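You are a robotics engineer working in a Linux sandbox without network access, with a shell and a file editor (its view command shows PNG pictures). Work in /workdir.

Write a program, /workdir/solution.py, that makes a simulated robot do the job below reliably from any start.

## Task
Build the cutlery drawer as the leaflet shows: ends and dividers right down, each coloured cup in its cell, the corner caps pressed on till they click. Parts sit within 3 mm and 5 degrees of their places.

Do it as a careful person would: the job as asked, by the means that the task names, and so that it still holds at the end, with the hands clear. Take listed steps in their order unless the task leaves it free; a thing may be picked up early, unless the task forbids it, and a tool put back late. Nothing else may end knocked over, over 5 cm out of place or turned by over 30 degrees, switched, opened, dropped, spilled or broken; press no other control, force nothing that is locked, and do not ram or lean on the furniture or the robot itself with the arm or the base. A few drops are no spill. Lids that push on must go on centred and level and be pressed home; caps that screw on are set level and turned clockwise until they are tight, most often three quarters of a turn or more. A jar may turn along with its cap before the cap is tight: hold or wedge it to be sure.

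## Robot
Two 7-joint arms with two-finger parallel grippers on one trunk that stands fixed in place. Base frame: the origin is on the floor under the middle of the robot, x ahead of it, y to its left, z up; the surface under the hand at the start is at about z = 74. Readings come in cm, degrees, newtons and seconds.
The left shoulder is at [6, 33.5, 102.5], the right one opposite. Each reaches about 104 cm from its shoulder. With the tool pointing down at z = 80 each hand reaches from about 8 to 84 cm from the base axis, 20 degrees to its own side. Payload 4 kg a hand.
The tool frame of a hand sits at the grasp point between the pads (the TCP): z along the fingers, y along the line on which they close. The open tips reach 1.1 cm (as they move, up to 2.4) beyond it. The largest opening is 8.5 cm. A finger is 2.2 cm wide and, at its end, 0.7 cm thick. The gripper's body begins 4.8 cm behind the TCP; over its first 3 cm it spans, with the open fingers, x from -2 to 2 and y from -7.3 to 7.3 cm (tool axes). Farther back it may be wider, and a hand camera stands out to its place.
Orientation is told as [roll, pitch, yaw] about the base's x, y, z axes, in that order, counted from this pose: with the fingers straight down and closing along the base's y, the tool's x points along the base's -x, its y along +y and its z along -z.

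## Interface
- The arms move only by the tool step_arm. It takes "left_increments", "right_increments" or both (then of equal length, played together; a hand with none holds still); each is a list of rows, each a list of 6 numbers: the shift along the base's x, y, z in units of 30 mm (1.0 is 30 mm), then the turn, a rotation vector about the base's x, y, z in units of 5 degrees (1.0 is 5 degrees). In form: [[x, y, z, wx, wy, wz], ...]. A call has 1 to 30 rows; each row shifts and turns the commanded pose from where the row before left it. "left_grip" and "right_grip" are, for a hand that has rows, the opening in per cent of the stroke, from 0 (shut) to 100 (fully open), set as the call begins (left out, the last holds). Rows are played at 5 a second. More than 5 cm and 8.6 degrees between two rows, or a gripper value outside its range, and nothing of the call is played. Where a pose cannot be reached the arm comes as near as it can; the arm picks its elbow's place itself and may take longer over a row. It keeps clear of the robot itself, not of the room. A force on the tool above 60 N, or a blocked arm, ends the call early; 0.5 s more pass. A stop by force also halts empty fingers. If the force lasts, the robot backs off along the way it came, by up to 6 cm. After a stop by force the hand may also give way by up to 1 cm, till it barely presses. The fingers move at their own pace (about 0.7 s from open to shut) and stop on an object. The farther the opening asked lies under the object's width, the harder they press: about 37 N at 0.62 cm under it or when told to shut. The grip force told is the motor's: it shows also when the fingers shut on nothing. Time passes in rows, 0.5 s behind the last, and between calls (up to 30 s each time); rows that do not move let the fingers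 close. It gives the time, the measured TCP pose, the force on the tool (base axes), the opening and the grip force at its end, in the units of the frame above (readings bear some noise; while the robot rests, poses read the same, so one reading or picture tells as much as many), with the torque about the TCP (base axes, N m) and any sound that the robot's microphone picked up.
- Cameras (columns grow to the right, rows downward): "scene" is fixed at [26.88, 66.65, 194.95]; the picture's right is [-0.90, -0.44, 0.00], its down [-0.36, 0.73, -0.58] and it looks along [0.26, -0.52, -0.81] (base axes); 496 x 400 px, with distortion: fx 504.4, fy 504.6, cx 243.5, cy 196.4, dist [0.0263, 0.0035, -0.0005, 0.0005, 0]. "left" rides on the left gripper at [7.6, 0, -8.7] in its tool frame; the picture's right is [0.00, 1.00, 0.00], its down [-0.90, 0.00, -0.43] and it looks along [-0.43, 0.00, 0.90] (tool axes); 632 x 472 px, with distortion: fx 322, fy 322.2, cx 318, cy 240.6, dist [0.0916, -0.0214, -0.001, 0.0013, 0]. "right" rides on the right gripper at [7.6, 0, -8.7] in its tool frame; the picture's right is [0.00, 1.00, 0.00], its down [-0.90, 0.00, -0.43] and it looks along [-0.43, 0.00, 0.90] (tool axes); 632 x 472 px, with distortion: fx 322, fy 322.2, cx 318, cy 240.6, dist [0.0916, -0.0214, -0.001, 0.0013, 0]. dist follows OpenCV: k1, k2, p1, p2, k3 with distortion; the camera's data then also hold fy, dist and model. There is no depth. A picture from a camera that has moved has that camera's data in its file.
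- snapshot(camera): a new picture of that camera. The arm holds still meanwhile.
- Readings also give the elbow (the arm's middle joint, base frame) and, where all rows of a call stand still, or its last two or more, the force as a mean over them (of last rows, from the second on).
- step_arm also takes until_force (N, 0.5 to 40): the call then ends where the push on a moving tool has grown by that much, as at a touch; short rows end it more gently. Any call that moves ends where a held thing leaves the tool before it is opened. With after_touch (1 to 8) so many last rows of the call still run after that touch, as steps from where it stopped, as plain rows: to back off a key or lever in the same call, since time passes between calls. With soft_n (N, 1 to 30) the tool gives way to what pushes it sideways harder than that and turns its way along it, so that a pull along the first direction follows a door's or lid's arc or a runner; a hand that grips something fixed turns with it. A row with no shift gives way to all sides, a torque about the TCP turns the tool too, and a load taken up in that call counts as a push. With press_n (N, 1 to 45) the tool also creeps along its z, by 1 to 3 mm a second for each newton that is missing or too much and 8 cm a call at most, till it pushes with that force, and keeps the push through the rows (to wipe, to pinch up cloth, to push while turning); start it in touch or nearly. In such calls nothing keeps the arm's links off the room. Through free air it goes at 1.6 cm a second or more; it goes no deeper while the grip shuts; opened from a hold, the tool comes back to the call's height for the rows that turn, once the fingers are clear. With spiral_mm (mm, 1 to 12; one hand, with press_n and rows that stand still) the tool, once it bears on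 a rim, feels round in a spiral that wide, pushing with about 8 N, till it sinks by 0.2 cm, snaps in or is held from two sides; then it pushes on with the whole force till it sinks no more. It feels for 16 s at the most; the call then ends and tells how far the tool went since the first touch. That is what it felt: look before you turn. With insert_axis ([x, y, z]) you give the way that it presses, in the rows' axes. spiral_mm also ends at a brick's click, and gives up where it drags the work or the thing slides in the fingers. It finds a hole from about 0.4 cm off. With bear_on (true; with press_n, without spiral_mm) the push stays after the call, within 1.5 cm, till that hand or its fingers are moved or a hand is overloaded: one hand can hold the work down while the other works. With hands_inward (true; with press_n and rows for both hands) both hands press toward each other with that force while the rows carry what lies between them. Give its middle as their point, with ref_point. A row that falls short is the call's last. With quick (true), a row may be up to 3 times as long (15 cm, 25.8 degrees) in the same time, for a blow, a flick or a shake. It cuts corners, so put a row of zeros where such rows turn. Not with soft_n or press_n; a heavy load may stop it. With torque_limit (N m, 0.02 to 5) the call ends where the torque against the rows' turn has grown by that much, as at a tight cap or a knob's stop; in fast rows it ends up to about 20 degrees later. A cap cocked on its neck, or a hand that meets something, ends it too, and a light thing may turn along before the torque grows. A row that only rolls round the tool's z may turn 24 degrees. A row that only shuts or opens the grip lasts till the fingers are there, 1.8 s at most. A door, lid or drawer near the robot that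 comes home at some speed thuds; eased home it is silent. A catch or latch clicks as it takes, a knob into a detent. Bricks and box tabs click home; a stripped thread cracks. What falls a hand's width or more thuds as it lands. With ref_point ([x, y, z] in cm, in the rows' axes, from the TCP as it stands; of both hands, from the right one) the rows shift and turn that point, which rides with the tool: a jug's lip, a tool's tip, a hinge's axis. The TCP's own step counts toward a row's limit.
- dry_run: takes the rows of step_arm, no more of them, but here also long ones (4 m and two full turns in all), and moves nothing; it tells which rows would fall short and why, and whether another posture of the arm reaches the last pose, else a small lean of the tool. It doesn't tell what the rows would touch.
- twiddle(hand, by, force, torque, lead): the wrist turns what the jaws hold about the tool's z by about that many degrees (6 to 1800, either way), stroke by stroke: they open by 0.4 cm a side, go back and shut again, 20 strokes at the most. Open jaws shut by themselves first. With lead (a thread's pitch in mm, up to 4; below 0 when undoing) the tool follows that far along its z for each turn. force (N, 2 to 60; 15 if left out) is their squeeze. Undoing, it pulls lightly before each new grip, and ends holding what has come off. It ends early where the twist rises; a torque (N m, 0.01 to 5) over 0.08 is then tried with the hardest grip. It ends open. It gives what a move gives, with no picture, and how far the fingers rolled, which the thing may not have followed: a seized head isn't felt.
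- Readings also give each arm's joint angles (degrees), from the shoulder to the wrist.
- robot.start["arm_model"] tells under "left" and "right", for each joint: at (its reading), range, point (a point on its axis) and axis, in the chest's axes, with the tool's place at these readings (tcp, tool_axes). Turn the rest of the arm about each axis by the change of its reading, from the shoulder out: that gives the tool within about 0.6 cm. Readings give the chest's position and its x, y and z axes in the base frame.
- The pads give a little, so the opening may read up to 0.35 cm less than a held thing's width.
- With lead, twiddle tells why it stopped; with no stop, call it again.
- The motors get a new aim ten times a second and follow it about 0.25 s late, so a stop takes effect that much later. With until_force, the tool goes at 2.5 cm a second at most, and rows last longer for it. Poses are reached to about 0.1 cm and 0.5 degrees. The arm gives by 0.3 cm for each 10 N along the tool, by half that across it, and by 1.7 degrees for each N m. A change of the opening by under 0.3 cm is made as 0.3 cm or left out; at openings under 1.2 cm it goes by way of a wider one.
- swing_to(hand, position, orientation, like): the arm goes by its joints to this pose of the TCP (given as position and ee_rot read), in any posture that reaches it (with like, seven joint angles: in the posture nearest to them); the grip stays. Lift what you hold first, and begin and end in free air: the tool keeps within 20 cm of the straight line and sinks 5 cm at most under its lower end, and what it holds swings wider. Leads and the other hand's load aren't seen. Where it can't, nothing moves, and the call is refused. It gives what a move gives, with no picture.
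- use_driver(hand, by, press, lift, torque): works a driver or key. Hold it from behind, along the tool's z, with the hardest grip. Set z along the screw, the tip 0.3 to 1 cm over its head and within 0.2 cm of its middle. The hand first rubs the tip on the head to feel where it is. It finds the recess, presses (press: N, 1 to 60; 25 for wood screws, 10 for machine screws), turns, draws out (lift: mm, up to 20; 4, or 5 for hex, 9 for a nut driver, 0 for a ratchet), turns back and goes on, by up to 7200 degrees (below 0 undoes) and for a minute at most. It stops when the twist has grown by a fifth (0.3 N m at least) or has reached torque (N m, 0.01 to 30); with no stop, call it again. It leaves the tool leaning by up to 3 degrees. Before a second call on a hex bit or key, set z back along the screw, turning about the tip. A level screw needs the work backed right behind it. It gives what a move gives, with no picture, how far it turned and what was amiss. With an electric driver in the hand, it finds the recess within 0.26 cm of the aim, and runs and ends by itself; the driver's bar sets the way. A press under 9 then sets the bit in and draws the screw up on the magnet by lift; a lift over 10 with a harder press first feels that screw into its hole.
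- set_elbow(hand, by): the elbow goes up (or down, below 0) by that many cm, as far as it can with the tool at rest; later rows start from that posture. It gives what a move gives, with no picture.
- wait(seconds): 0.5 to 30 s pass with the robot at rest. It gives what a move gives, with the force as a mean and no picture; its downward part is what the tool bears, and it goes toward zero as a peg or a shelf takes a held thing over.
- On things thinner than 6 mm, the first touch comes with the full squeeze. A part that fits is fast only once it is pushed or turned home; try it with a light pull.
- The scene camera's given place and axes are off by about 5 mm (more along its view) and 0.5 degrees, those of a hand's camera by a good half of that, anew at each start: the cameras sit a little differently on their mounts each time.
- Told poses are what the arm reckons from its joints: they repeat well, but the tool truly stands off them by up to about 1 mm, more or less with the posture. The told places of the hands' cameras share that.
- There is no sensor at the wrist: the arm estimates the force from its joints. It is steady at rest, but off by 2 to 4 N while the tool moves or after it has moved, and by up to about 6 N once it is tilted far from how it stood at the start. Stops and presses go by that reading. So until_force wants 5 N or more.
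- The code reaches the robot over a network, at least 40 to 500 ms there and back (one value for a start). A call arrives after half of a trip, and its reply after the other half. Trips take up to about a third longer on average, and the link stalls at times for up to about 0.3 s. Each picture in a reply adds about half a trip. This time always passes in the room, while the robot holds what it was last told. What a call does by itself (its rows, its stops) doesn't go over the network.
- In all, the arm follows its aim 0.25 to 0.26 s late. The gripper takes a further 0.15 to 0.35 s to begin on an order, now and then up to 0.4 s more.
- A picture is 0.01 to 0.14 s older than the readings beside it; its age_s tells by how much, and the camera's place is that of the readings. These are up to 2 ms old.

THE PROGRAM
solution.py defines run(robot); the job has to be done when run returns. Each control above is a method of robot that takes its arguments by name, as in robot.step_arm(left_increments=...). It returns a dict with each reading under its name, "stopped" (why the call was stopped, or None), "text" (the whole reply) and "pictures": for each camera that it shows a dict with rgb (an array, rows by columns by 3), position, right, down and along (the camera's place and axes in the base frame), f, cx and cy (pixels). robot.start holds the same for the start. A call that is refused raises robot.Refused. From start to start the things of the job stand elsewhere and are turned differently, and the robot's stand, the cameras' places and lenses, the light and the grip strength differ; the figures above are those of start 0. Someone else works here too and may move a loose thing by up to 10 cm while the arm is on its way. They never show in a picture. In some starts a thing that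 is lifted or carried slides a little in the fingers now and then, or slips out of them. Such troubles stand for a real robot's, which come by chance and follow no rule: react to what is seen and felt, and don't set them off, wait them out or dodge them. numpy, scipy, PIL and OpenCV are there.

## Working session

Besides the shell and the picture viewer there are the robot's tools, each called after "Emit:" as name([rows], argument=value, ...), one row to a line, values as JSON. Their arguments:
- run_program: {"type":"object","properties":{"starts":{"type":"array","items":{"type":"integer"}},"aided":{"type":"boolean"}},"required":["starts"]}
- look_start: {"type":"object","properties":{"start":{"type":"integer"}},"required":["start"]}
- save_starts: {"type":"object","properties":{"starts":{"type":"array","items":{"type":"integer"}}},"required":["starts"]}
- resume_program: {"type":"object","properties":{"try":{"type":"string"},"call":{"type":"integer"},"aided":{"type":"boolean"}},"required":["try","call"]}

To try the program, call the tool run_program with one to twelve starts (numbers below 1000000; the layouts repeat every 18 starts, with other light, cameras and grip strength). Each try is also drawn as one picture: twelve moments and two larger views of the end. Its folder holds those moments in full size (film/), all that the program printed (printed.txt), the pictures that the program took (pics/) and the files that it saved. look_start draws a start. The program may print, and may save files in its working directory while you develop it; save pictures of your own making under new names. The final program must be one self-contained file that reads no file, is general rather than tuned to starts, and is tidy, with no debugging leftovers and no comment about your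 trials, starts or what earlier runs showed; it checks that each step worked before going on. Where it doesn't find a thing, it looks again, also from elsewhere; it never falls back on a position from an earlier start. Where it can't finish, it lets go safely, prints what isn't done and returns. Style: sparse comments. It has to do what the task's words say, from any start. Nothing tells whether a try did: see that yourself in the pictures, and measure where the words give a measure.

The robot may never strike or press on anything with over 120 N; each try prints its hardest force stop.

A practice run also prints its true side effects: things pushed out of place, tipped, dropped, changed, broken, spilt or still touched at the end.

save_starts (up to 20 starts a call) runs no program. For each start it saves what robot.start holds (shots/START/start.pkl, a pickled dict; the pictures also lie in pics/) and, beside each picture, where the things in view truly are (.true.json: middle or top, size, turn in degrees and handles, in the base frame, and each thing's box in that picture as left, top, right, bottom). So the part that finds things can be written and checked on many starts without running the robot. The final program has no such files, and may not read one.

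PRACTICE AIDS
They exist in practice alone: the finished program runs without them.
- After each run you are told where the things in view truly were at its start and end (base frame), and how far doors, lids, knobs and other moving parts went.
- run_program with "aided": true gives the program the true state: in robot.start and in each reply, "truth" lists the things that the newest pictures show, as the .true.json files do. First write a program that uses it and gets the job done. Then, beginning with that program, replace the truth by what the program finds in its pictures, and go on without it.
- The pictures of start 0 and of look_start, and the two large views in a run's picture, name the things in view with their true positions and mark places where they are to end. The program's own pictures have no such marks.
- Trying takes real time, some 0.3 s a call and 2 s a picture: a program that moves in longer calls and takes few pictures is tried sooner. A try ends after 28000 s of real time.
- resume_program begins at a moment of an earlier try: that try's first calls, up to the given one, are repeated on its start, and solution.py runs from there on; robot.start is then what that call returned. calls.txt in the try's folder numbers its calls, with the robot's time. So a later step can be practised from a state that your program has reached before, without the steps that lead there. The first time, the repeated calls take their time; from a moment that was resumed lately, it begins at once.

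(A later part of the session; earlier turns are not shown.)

```bash
cd /workdir/dev && cat src/e_arms.py src/f_plan.py
```

```text
# ---------------------------------------------------------------- the arms

SHOULDER = {"left": np.array([6.0, 33.5, 102.5]), "right": np.array([6.0, -33.5, 102.5])}
SIDE = {"left": 1, "right": -1}
UPPER_ARM, FOREARM, WRIST, STRETCH, STOOP, OPEN = 42.08, 31.43, 30.95, 72.6, 9.0, 8.5
PARKING, ELBOW_UP = np.array([31, 70, 100]), [-54, 21, 0, 89, 0, 70, 0]
HAND_BALLS = np.array([(0, 3, -1, 3), (0, -3, -1, 3), (0, 3, -6, 4), (0, -3, -6, 4), (0, 0, -11, 5.5), (7.5, 0, -10, 4),
                       (-5, 0, -10, 3.5), (0, 0, -18, 5.5), (6, 0, -16, 4.5), (0, 0, -25, 5.5), (0, 0, -31, 6.5)])
# extra height, a bow toward the robot, and whether the tool stands upright on the way
DETOURS = ((0, 0, 0), (0, 0, 1), (4, 0, 0), (0, 10, 0), (4, 8, 1), (9, 0, 0), (5, 10, 0), (9, 0, 1), (15, 0, 0), (11, 12, 1),
           (5, 22, 0), (5, 22, 1), (21, 8, 0), (17, 20, 1))


class Trouble(Exception):
    pass


FAULTS = (Trouble, ValueError, IndexError, cv2.error)


def tool_pose(p, twist=0.0, swing=(0, 0, 0)):
    return pose(p, rot(swing) @ rot(Z * twist) @ DOWN)


def twist_and_swing(T):
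    axis = np.array([T[1, 2], -T[0, 2], 0.0])
    swing = axis / max(norm(axis), 1e-9) * np.degrees(np.arccos(np.clip(-T[2, 2], -1, 1)))
    return yaw_of(rot(-swing) @ T[:3, :3] @ DOWN), swing


def viewing(target, heading, elevation, distance, roll=0.0, pan=0.0):
    """The tool pose whose camera has the target just clear of the fingers."""
    R = rot(Z * heading) @ rot(Y * (elevation - 64.5)) @ DOWN @ MOUNT[:3, :3] @ rot(Z * roll)
    return pose(np.asarray(target) + distance * (0.17 * R[:, 1] - R[:, 2]), R @ rot(Y * pan)) @ inv(MOUNT)


def posture(hand, T):
    """With the elbow up: the shoulder-wrist distance, the wrist's bend, its roll from the stop, and the elbow."""
    span = T[..., :3, 3] - WRIST * T[..., :3, 2] - SHOULDER[hand]
    length = np.linalg.norm(span, axis=-1, keepdims=True)
    along = np.clip((UPPER_ARM ** 2 - FOREARM ** 2 + length ** 2) / (2 * length), 0, UPPER_ARM - 0.1)
    elbow = span * along / length + unit(Z - span * span[..., 2:] / length ** 2) * np.sqrt(UPPER_ARM ** 2 - along ** 2)
    x, y, z = np.einsum("...i,...ij->j...", unit(elbow - span), T[..., :3, :3])
    return length[..., 0], np.degrees(np.arctan2(np.hypot(x, y), -z)), np.degrees(np.arctan2(y, x)) % 360, SHOULDER[hand] + elbow


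def reach_limits(height):
    """How near and how far the wrist may be at that height over the shoulder; nearer, the upper arm tips over."""
    return STOOP + np.sqrt(np.maximum(FOREARM ** 2 - (UPPER_ARM - 1 - height) ** 2, 0)), np.sqrt(np.maximum(STRETCH ** 2 - height ** 2, 0))


def strain(hand, T):
    """How awkward poses are for an arm; infinite where they are out of reach."""
    length, bend, roll, _ = posture(hand, T)
    span = T[..., :3, 3] - WRIST * T[..., :3, 2] - SHOULDER[hand]
    cramp = reach_limits(span[..., 2])[0] - np.linalg.norm(span[..., :2], axis=-1)
    spare = 180 - abs(roll - 180)
    excesses = ((length - 68) / 3, (35 - bend) / 12, (70 - spare) / 35, (cramp + 2) / 4)
    cost = sum(np.maximum(0, excess) ** 2 for excess in excesses)
    return np.where((26 < length) & (length < STRETCH) & (cramp < 6) & (10 < bend) & (bend < 112) & (spare > 16), cost, np.inf)


def within_reach(hand, T):
    span = T[:3, 3] - WRIST * T[:3, 2] - SHOULDER[hand]
    near, far = reach_limits(span[2])
    return shift(*unit(span[:2]) * (np.clip(norm(span[:2]), near, far - 0.01) - norm(span[:2]))) @ T


def balls(hand, T, elbow=None):
    """An arm as spheres: x, y, z and radius."""
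    elbow = posture(hand, T)[3] if elbow is None else elbow
    links = np.r_[np.linspace(T[:3, 3] - WRIST * T[:3, 2], elbow, 5)[1:], np.linspace(elbow, SHOULDER[hand], 5)[1:]]
    return np.r_[np.c_[apply(T, HAND_BALLS[:, :3]), HAND_BALLS[:, 3]], np.c_[links, np.full(len(links), 6.0)]]


def ball_gap(A, B):
    return (np.linalg.norm(A[:, None, :3] - B[:, :3], axis=2) - A[:, 3:] - B[:, 3]).min()


def clearance(points, things, most=3.0):
    """The least distance of the points from the things, if under `most`."""
    for thing in things:
        shape, corners = thing.shape, apply(thing.T, thing.shape.corners)
        near = points[points[:, 2] < corners[:, 2].max() + most]
        near = apply(inv(thing.T), near[((near > corners.min(0) - most) & (near < corners.max(0) + most)).all(1)])
        near = near[((near > shape.lo - most) & (near < shape.hi + most)).all(1)]
        if len(near):
            most = min(most, shape.distance(near).min())
        if most <= 0:
            break
    return most


def cells(points):
    """Where points lie on a map of the table, a centimetre to the cell."""
    return tuple(np.clip(np.round(points[..., axis] + 100).astype(int), 0, 229) for axis in (0, 1))


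def terrain(things):
    heights = np.full((230, 230), TABLE, np.float32)
    for thing in things:
        points = apply(thing.T, thing.shape.skin)
        np.maximum.at(heights, cells(points), points[:, 2])
    return heights


def arched(heights):
    """The lowest arch over the heights."""
    steps = np.arange(len(heights))
    piers = [0]
    while piers[-1] < steps[-1]:
        at = piers[-1]
        piers.append(at + 1 + np.argmax((heights[at + 1:] - heights[at]) / (steps[at + 1:] - at)))
    return np.interp(steps, piers, heights[piers])


def between(A, B, step, angle=8.0):
    change = gap(A, B)
    count = int(max(norm(change[:3]) / step, norm(change[3:]) / angle)) + 1
    return [moved(A, change * (i + 1) / count) for i in range(count)]


def rows_of(poses):
    return [(gap(A, B) / (3, 3, 3, 5, 5, 5)).tolist() for A, B in zip(poses, poses[1:])]


class Arm:
    """One arm, its camera and what it holds. Every move starts from the measured pose."""

    def __init__(self, robot, hand, things):
        self.robot, self.hand, self.things = robot, hand, things
        self.camera, self.mate, self.last_view, self.heard = Camera(), None, None, ""
        self.load, self.grasp, self.hold, self.squeezed, self.fumbles = None, None, None, OPEN, 0
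        self.read(robot.start)

    def read(self, reply):
        hand = self.hand
        turned = Rotation.from_euler("xyz", reply[hand + "_ee_rot"], degrees=True).as_matrix()
        self.put(pose(reply[hand + "_position"], turned @ DOWN))
        self.width = reply[hand + "_width"]
        self.force = np.array(reply[hand + "_contact_force"])
        self.joints = np.array(reply[hand + "_joint angles"])
        self.roll = 180 - SIDE[hand] * self.joints[6]
        self.elbow = np.array(reply[hand + "_elbow"])
        self.heard += str(reply.get("heard", ""))
        self.clock = reply["clock"]  # dbg

    def put(self, T):
        self.T = T
        if self.load:
            self.load.T = T @ inv(self.hold)

    @contextlib.contextmanager
    def supposed_at(self, T):
        before = self.T
        self.put(T)
        try:
            yield
        finally:
            self.put(before)

    def slack(self):
        """How far the load may have shifted and turned in the fingers."""
        if self.load.kind == "cap":
            return self.load.loosened((0.05, 0.05, 0.3, 1.0, 1.0, 0.1))
        return self.load.loosened((0.3, 0.08, 0.3, 0.6, 2.2, 0.6), self.T[:3, :3])

    def take(self, thing, grasp):
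        self.load, self.grasp, self.hold, self.fumbles = thing, grasp, grasp.T, 0

    def drop(self):
        """Notes that the load has gone from the fingers."""
        thing, self.load = self.load, None
        thing.lost = True
        dbg("    dropped at", thing.T[:3, 3])  # dbg
        raise Trouble(f"the {thing.name} slipped out")

    def play(self, poses, width=None, **options):
        """Runs through the poses; tells whether something stopped the arm."""
        rows = rows_of([self.T] + poses)
        if width is not None:
            options[self.hand + "_grip"] = float(np.clip(width / OPEN * 100, 0, 100))
        for first in range(0, len(rows), 30):
            try:
                reply = self.robot.step_arm(**{self.hand + "_increments": rows[first:first + 30]}, **options)
            except self.robot.Refused as refusal:
                raise Trouble(f"a move was refused: {refusal}") from None
            self.read(reply)
            self.mate.read(reply)
            if reply["stopped"] or "heard" in reply: dbg("   ", self.hand, reply["clock"], str(reply["stopped"]).replace("the force on the tool changed by as much as was asked; the commanded pose now lies on the row's line, as far along as the tool got", "force")[:170], reply.get("heard", ""), self.force, self.width)  # dbg
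            for arm in (self, self.mate):
                if arm.load and (arm.width < arm.squeezed - 0.3 or arm is self and "left the tool" in str(reply["stopped"])):
                    arm.drop()
            if reply["stopped"]:
                return True
            if norm(gap(self.T, poses[min(first + 30, len(rows)) - 1])[:3]) > 3:
                dbg("    short", [l for l in reply["text"].split("\n") if "row" in l], reply[self.hand + "_joint angles"])  # dbg
                return True
        return False

    def line(self, goal, step=2.0, rest=1, **options):
        return self.play(between(self.T, goal, step) + [goal] * rest, **options)

    def grip(self, width):
        self.play([self.T] * 2, width)
        self.squeezed = self.width

    def look(self):
        picture = self.robot.snapshot(camera=self.hand)["pictures"][self.hand]
        view = View(picture, self.camera, self.width)
        view.blockers = [(hand_shape(round(self.mate.width, 1)), self.mate.T, 0.3)]
        if self.last_view and norm(gap(self.last_view.tool, view.tool)) < 0.3:
            view.error = self.last_view.error
        self.last_view = view
        self.put(view.tool)
        dump(self)  # dbg
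        return view

    def imagine(self, T):
        view = copy.copy(self.last_view)
        view.tool, view.error, view.width = T, np.zeros(6), self.width if self.load else OPEN
        view.blockers = [(hand_shape(round(self.mate.width, 1)), self.mate.T, 0.3)]
        return view

    def obstacles(self):
        return [t for t in self.things if t is not self.load and not t.lost]

    def apart(self, poses):
        """How near the arm and its load come to the other arm."""
        mate = balls(self.mate.hand, self.mate.T, self.mate.elbow)
        load = apply(inv(self.hold), self.load.shape.skin[::20]) if self.load else np.zeros((1, 3))
        return min(ball_gap(np.r_[balls(self.hand, T), np.c_[apply(T, load), np.zeros(len(load))]], mate) for T in poses)

    def skin(self, width):
        """Points on the hand and its load, in the tool's axes."""
        hand = hand_shape(round(width, 1)).skin
        return np.r_[hand, apply(inv(self.hold), self.load.shape.skin[::2])] if self.load else hand

    def room(self, poses, width):
        """How near the hand and its load come to the things and the table."""
        skin = self.skin(width)
        points = np.vstack([apply(T, skin) for T in poses])
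        return min(clearance(points, self.obstacles()), points[:, 2].min() - TABLE)

    def can_follow(self, poses):
        some = poses[::-1][::len(poses) // 30 + 1][::-1]
        try:
            return "short" not in self.robot.dry_run(**{self.hand + "_increments": rows_of([self.T] + some)})["text"]
        except self.robot.Refused:
            return False

    def route(self, goal, width):
        """Up, across and down, a load as low as is safe, with the wrist turning the way its stop allows."""
        (twist, swing), (last_twist, last_swing) = twist_and_swing(self.T), twist_and_swing(goal)
        spin = last_twist - twist
        spin += 360 * round((posture(self.hand, goal)[2] - self.roll - spin) / 360)
        start, end, skin = self.T[:3, 3], goal[:3, 3], self.skin(width)
        near_things = min(self.room([self.T], width), self.room([goal], width), 1.3) - 0.3
        near_mate = min(self.apart([self.T, goal]) - 0.3, 3)
        floor = cv2.dilate(terrain(self.obstacles()), cv2.getStructuringElement(cv2.MORPH_ELLIPSE, (7, 7)))
        floor = floor + 1.8 if self.load else np.maximum(floor + 2.5, TABLE + 9)
        pace, twirl = (2.2, 4.4) if self.load else (4.4, 8.0)
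        for lift, inward, upright in DETOURS:
            turning = abs(spin) + (norm(swing) + norm(last_swing) if upright else norm(last_swing - swing))
            count = int(max((norm(end - start) + 2 * inward) / pace, turning / twirl)) + 2
            across = [within_reach(self.hand, tool_pose(start + (end - start) * s - X * inward * np.sin(np.pi * s), twist + spin * s,
                                                        (swing + (last_swing - swing) * s) * (1 - upright * np.sin(np.pi * s))))
                      for s in np.linspace(0, 1, count + 1)]
            lifts = arched(np.array([max(lift, (floor[cells(p)] - p[:, 2]).max()) for p in (apply(T, skin) for T in across)]))
            across = [within_reach(self.hand, raised(T, height)) for T, height in zip(across, lifts)]
            up, down = between(self.T, across[0], min(pace, 3)), between(across[-1], goal, min(pace, 3))
            across = [T for A, B in zip(across, across[1:]) for T in between(A, B, 4.8, 8.5)]
            path = up + up[-1:] * int(lifts[0] > 0.5) + across + across[-1:] * int(lifts[-1] > 0.5) + down
            if self.apart(path) > near_mate and self.room(path, width) > near_things:
                if self.can_follow(path):
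                    return path
                dbg("    cannot follow", self.hand, lift, inward, upright)  # dbg
        return None

    def follow(self, path, width=None):
        """Goes along a route; tells whether the hand got there."""
        stopped = self.play(path + path[-1:], width)
        if stopped and not self.load:
            self.line(self.T @ shift(z=-2))
        miss = gap(self.T, path[-1])
        if norm(self.elbow - posture(self.hand, self.T)[3]) > 18 or self.joints[1] < 5: dbg("    elbow off", self.hand, self.clock, self.elbow, posture(self.hand, self.T)[3], self.joints, self.T[:3, 3])  # dbg
        if norm(miss[:3]) > 1.0 or norm(miss[3:]) > 3: dbg("    travel miss", self.hand, miss, self.roll, posture(self.hand, path[-1])[:3])  # dbg
        return not stopped and norm(miss[:3]) < 1.0 and norm(miss[3:]) < 3

    def visit(self, goal):
        """Tries once to get the open hand to a pose."""
        path = strain(self.hand, goal) < np.inf and self.apart([goal]) > 3 and self.room([goal], OPEN) > 2 and self.route(goal, OPEN)
        return bool(path) and self.follow(path, OPEN)

    def travel(self, goal, width=None):
        for _ in range(4):
            if not self.mate.load and self.apart([goal]) < 4:
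                self.mate.park()
            path = self.route(goal, max(self.width, width or 0))
            if path and self.follow(path, width):
                return
            if not path and not self.mate.load and not self.mate.parked():
                self.mate.park()
            elif not path and self.load:
                break
< truncated lines 306-320 >
...         back = between(self.T, self.T @ shift(z=-6), 3)
                path = self.route(goal, self.width) or self.apart(back) > min(1, self.apart([self.T]) - 0.3) and back
                if path:
                    self.follow(path)
        if self.parked() and not self.load and (self.joints[1] < 0 or norm(self.elbow - posture(self.hand, self.T)[3]) > 17):
            self.unwind()

    def unwind(self):
        """Swings a parked arm into the posture that the plans count on."""
        with contextlib.suppress(self.robot.Refused):
            self.read(self.robot.swing_to(hand=self.hand, position=(PARKING * (1.0, SIDE[self.hand], 1)).tolist(),
                                          orientation=[0, 0, -135 * SIDE[self.hand]], like=ELBOW_UP))
        dbg("    unwound", self.hand, self.joints)  # dbg
# ---------------------------------------------------------------- planning

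# an edge to grip: a point on it, the way out, the line on which the fingers close, and what is tried there
Edge = collections.namedtuple("Edge", "point out closing width depths alongs leans")
Grasp = collections.namedtuple("Grasp", "cost T width depth seats swings", defaults=[False, False])
Move = collections.namedtuple("Move", "cost arm grasp start end goal onward", defaults=[None] * 6)
SPREAD, NEAR = (0, 6.4, -6.4), (0, 3.2, -3.2)


def plate_edges(normal, thickness, height, alongs):
    return ([Edge(Z * height, Z, normal, thickness, (3.4,), alongs, 45), Edge(Z * 0, -Z, normal, thickness, (3.4,), SPREAD, 18)]
            + [Edge((out * thickness + Z * height) / 2, out, Z, height, (thickness - 0.07, thickness - 0.22), SPREAD, 18)
               for out in (normal, -normal)])


HANDLE = Edge((-6.1, 0, 5.0), -X, Z, 0.8, (2.0,), (0,), 18)
# the first edge of each part is the one by which it is set in
EDGES = {"back": plate_edges(X, 1.2, 6.7, SPREAD), "cross": plate_edges(Y, 0.6, 5.5, SPREAD),
         "long": plate_edges(Y, 0.6, 5.5, (0, 2, -3, -6.4, 8.7, -10)),
         "front": [Edge((-2.3, 0, 9.2), Z, X, 1.6, (2.25,), NEAR, 45), Edge((-1.25, 0, 0), -Z, X, 3.7, (3.0,), NEAR, 18),
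                   Edge((0.6, 0, 3.35), X, Z, 6.7, (1.6,), NEAR, 18), HANDLE],
         "cup": [Edge(Z * 6.6, Z, Y, 5.6, (1.8,), (0,), 45)], "cap": [Edge(Z * 1.3, Z, Y, 2.1, (1.1, 0.75), (0,), 36)]}
# parts that can be gripped from all round: the width, and how far the fingertips go past the middle
ROUND = {"cup": (5.5, (0.6,)), "cap": (2.1, (0.7, 0.38, 0.0))}
CAP_ROLLS = (0, 9, -9, 18, -18, 27, -27)
CUP_DROP, LET_GO, SLACKS = 2.2, 0.9, (2.2, 1.5, 0.8)
REGRIP, HANDOVER = 3.0, 9.0
AIR = np.array([pose(spot, R) for R in Rotation.random(700, 0).as_matrix() for spot in itertools.product((44, 54), (-12, 0, 12), (90, 99))])


def alike(thing, T):
    """The poses in which a thing looks the same."""
    count = {"cross": 2, "cup": 4, "cap": 36}.get(thing.kind, 1)
    return [T @ turn(z=360 * i / count) for i in range(count)]


@functools.lru_cache(None)
def grasps(kind):
    """Tool poses in a part's axes, leaning about the line on which the fingers close."""
    found = []
    for rank, e in enumerate(EDGES[kind]):
        frame = pose(e.point, np.stack([np.cross(e.closing, e.out), e.closing, e.out], 1))
        twists = (0,) if kind in ROUND else (0, 180)
        for twist, along, depth, lean in itertools.product(twists, e.alongs, e.depths, range(-e.leans, e.leans + 1, 9)):
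            slope = np.radians(lean)
            tip = shift(along - 0.5 * depth * np.tan(slope), 0, 1.1 * abs(np.sin(slope)) - depth)
            T = frame @ tip @ pose(R=rot(Y * lean) @ rot(Z * twist) @ DOWN) @ shift(z=-tip_reach(e.width))
            cost = (lean / (12 if rank else 25)) ** 2 + 0.4 * abs(along) + e.depths[0] - depth
            found.append(Grasp(cost, T, e.width, depth, rank == 0, e is HANDLE))
    if kind in ROUND:
        shape, (width, pasts) = SHAPES[kind], ROUND[kind]
        for angle, past in itertools.product(range(0, 360, 15), pasts):
            T = pose(shape.middle, rot(Y * angle) @ DOWN) @ shift(z=past - tip_reach(width))
            found.append(Grasp(1 + 2 * (pasts[0] - past), T, width, shape.hi.max() / 2 + past + 1))
    return found


def release_poses(thing, seat):
    """Where the fingers may let a part go for it to end on its seat, with a cost for each."""
    if thing.kind == "cap":
        return [((roll / 9) ** 2, raised(T, 0.1 + 0.017 * abs(roll)) @ turn(x=roll)) for T in alike(thing, seat) for roll in CAP_ROLLS]
    return [(0, raised(T, CUP_DROP * (thing.kind == "cup"))) for T in alike(thing, seat)]


def backed_off(tool, distance):
    """The tool drawn back off a thing: as nearly upward as its fingers allow."""
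    return pose(unit(Z - tool[:3, 1] * tool[2, 1]) * distance) @ tool


def misgiving(tools, mishaps):
    """The cost of trying again near where it has gone wrong before."""
    return sum(3 * np.exp(-(((tools - T)[..., :3, :] / (0.6, 0.6, 0.6, 3)) ** 2).sum((-1, -2))) for T in mishaps)


def effort(arm, tools, mishaps):
    """The cost of working at these poses."""
    return (strain(arm.hand, tools) + strain(arm.hand, raised(tools, 8))) / 2 + 4 * tools[..., 2, 1] ** 2 + misgiving(tools, mishaps)


def above_table(tools, width):
    boxes = hand_shape(round(width, 1)).boxes
    up = tools[..., 2, :3]
    return tools[..., 2, 3] - TABLE + (up @ boxes.mean(2).T - np.abs(up) @ np.ptp(boxes, axis=2).T / 2).min(-1)


def fits_in(tool, widths, obstacles, margin=0.1):
    """Whether the hand has room at these openings and distances off the pose."""
    return all(clearance(apply(backed_off(tool, off), hand_shape(round(min(width, OPEN), 1)).skin), obstacles, 0.8) >= margin + off / 12
               for width, off in widths)


def opening(tool, grasp, obstacles):
    """The widest opening with which the fingers get round a thing, or None."""
    for width in np.minimum(np.add(grasp.width, SLACKS), OPEN):
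        if fits_in(tool, ((grasp.width, 0), (width, 0), (width, 3)), obstacles) and above_table(tool, width) > 0:
            return width
    return None


def blind(tool, obstacles):
    """Whether something hides the place of a grip from the hand's camera as it comes near."""
    spot, eye = apply(tool, [Z * 1.2]), apply(backed_off(tool, 3), MOUNT[:3, 3])
    return any(t.shape.hides(apply(inv(t.T), spot), apply(inv(t.T), eye), 0.0)[0] for t in obstacles)


def can_let_go(tool, grasp, obstacles):
    return fits_in(tool, ((grasp.width + LET_GO, 0.25), (grasp.width, 0), (grasp.width + LET_GO, 3)), obstacles)


def free_places(thing, table, obstacles):
    """Poses on the known part of the table that a part may be put down in, with a cost for each."""
    spots = np.argwhere(table[::4, ::4]) * 4.0 - 100
    room = cv2.distanceTransform((terrain(obstacles) < TABLE + 0.2).astype(np.uint8), cv2.DIST_L2, 3)
    places = []
    lying = round(tilt_of(thing.T) / 90) * 90
    for roll in {0, 90 * bool(lying), lying} if thing.kind in ROUND else {0}:
        yaws = range(0, 360, 20) if roll == 90 or thing.kind not in ROUND else (0, 30, 60)[:3 if thing.kind == "cup" else 1]
        for spot, rest in itertools.product(spots, [turn(z=yaw) @ resting(thing, roll) for yaw in yaws]):
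            T = shift(*spot) @ rest
            under = cells(apply(T, thing.shape.skin[::7]))
            free = room[under].min()
            if free > (3.5 if thing.kind in ROUND else 2.2) and table[under].mean() > 0.9:
                places.append((max(0, 6 - free) / 2 + norm(gap(T, thing.T)[:2]) / 40, T))
    return places


class Planner:
    """Finds the first move of the cheapest chain of grips that gets a part to one of its goals."""

    def __init__(self, arms, thing):
        self.thing, self.holder = thing, next((arm for arm in arms if arm.load is thing), None)
        self.obstacles = [t for t in arms[0].things if t is not thing and not t.lost]
        self.grips = [(arm, grasp) for arm in arms for grasp in grasps(thing.kind)]
        if self.holder:
            self.takes = [(np.inf, None)] * len(self.grips) + [(0, thing.T)]
            self.grips.append((self.holder, self.holder.grasp._replace(cost=0, T=self.holder.hold)))
        else:
            self.takes = [self.easiest(*grip, [(0, T) for T in alike(thing, thing.T)], True) for grip in self.grips]
        self.fees = np.array([grasp.cost for _, grasp in self.grips])
        self.first = self.fees + [cost for cost, _ in self.takes]
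        self.meetings = {}

    def costs(self, arm, grasp, poses, taking):
        tools = poses @ grasp.T
        height = above_table(tools, grasp.width)
        clear = height > (0.02 if taking or self.thing.kind != "cap" else -0.9)
        return np.where(clear, effort(arm, tools, self.thing.mishaps) + 30 * np.maximum(0, -0.3 - height), np.inf)

    def easiest(self, arm, grasp, places, taking):
        """The cheapest of the places at which the arm can take the part that way, or let it go."""
        costs = self.costs(arm, grasp, np.array([T for _, T in places]), taking) + [cost for cost, _ in places]
        best = (np.inf, None)
        for i in np.argsort(costs):
            if costs[i] >= best[0]:
                break
            tool = places[i][1] @ grasp.T
            width = opening(tool, grasp, self.obstacles) if taking else can_let_go(tool, grasp, self.obstacles)
            cost = costs[i]
            if taking and width:
                cost += 2 * max(0, min(OPEN, grasp.width + 1.5) - width) + 3 * blind(tool, self.obstacles)
            if width and cost < best[0]:
                best = (cost, places[i][1])
        return best

    def move(self, g, cost, end, goal, onward=None):
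        return Move(cost, *self.grips[g], self.takes[g][1], end, goal, onward)

    def put_away(self, table):
        cost, T = self.easiest(*self.grips[-1], free_places(self.thing, table, self.obstacles) or [(np.inf, np.eye(4))], False)
        return self.move(-1, cost, "table", T)

    def meeting(self, give, take):
        """Where in the air one grip can pass the part to the other, and the cost."""
        (giver, old), (taker, new) = self.grips[give], self.grips[take]
        hand = Thing("hand", "pads", old.T)
        hand.shape = hand_shape(round(min(old.width + 1.5, OPEN), 1))
        skin = hand_shape(round(new.width + SLACKS[0], 1)).skin
        if clearance(np.vstack([apply(new.T @ shift(z=-off), skin) for off in (0, 4)]), [hand], 1) < 0.9:
            return np.inf, None
        costs = self.aloft(give) + self.aloft(take)
        for i in np.argsort(costs)[:20]:
            tools = AIR[i] @ old.T, AIR[i] @ new.T
            points = np.r_[apply(AIR[i], self.thing.shape.skin), apply(tools[0], hand.shape.skin), apply(tools[1], skin)]
            ours, theirs = balls(giver.hand, tools[0]), balls(taker.hand, tools[1] @ shift(z=-10))
            if (costs[i] < np.inf and min(clearance(points, self.obstacles), points[:, 2].min() - TABLE) > 2.5
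                    and ball_gap(ours, theirs) > 0.5 and ball_gap(ours[7:], balls(taker.hand, tools[1])[7:]) > 4
                    and strain(taker.hand, tools[1] @ shift(z=-10)) < np.inf):
                return HANDOVER + costs[i], AIR[i]
        return np.inf, None

    @functools.lru_cache(None)
    def aloft(self, g):
        """What it costs to hold the part with that grip at each of the poses in the air."""
        arm, grasp = self.grips[g]
        tools = AIR @ grasp.T
        slant, bend = 1 + tools[:, 2, 2], posture(arm.hand, tools)[1]
        costs = strain(arm.hand, tools) + 3 * slant ** 2 + np.maximum(0, bend / 7 - 12) ** 2 + (AIR[:, 2, 3] - TABLE) / 25
        steady = (slant < 0.8) & (tools[:, 0, 2] < 0.55) & (np.abs(tools[:, 2, 1]) < (0.2 if grasp.swings else 1))
        return np.where(steady, costs + misgiving(tools, self.thing.mishaps), np.inf)

    def plan(self, goals, table):
        puts = [self.easiest(arm, grasp, goals, False) if grasp.seats else (np.inf, None) for arm, grasp in self.grips]
        last = np.array([cost for cost, _ in puts])
        g = np.argmin(self.first + last)
        direct = self.move(g, self.first[g] + last[g], "seat", puts[g][1])
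        places = direct.cost > 6 and self.first.min() + last.min() < np.inf and free_places(self.thing, table, self.obstacles)
        if not places:
            return direct
        poses = np.array([alike(self.thing, T)[::3 if self.thing.kind == "cap" else 1] for _, T in places])
        lay, lift = (np.array([self.costs(*grip, poses, taking) for grip in self.grips]) for taking in (False, True))
        tolls = np.array([cost for cost, _ in places]) + REGRIP + 2 * (self.thing.kind in ("cross", "long"))
        passes = self.passes()
        for _ in range(400):
            to_go, laying, lifting = last, lay.min(2), lift.min(2)
            for _ in range(3):
                onward = lifting + (self.fees + to_go)[:, None]
                by_table = laying + onward.min(0) + tolls
                to_go = np.minimum(last, by_table.min(1))
            by_air = passes + self.fees + to_go
            g = np.argmin(self.first + np.minimum(to_go, by_air.min(1)))
            total, take = self.first[g] + min(to_go[g], by_air[g].min()), np.argmin(by_air[g])
            if total >= direct.cost:
                break
            move, sound = None, True
            if by_air[g, take] < to_go[g]:
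                if (g, take) not in self.meetings:
                    passes[g, take], self.meetings[g, take] = self.meeting(g, take)
                    continue
                move, g = self.move(g, total, "air", self.meetings[g, take], self.grips[take][1]), take
            for _ in range(3):
                if sound and to_go[g] < last[g]:
                    s = np.argmin(by_table[g])
                    h = np.argmin(onward[:, s])
                    a, b = np.argmin(lay[g, s]), np.argmin(lift[h, s])
                    move = move or self.move(g, total, "table", poses[s, a])
                    if not can_let_go(poses[s, a] @ self.grips[g][1].T, self.grips[g][1], self.obstacles):
                        lay[g, s, a], sound = np.inf, False
                    if not opening(poses[s, b] @ self.grips[h][1].T, self.grips[h][1], self.obstacles):
                        lift[h, s, b], sound = np.inf, False
                    tolls[s] += not sound
                    g = h
            if sound and move:
                return move
        return direct

    def passes(self):
        """The least that passing the part from each grip to each other one may cost."""
        passes = np.full((len(self.grips),) * 2, np.inf)
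        for give, take in itertools.product(np.flatnonzero(self.first < np.inf), range(len(self.grips) - bool(self.holder))):
            (giver, old), (taker, new) = self.grips[give], self.grips[take]
            if self.thing.kind not in ROUND and giver is not taker and new.seats and not old.seats and norm(gap(old.T, new.T)[:3]) > 5:
                passes[give, take] = HANDOVER + (self.aloft(give) + self.aloft(take)).min()
        return passes
```

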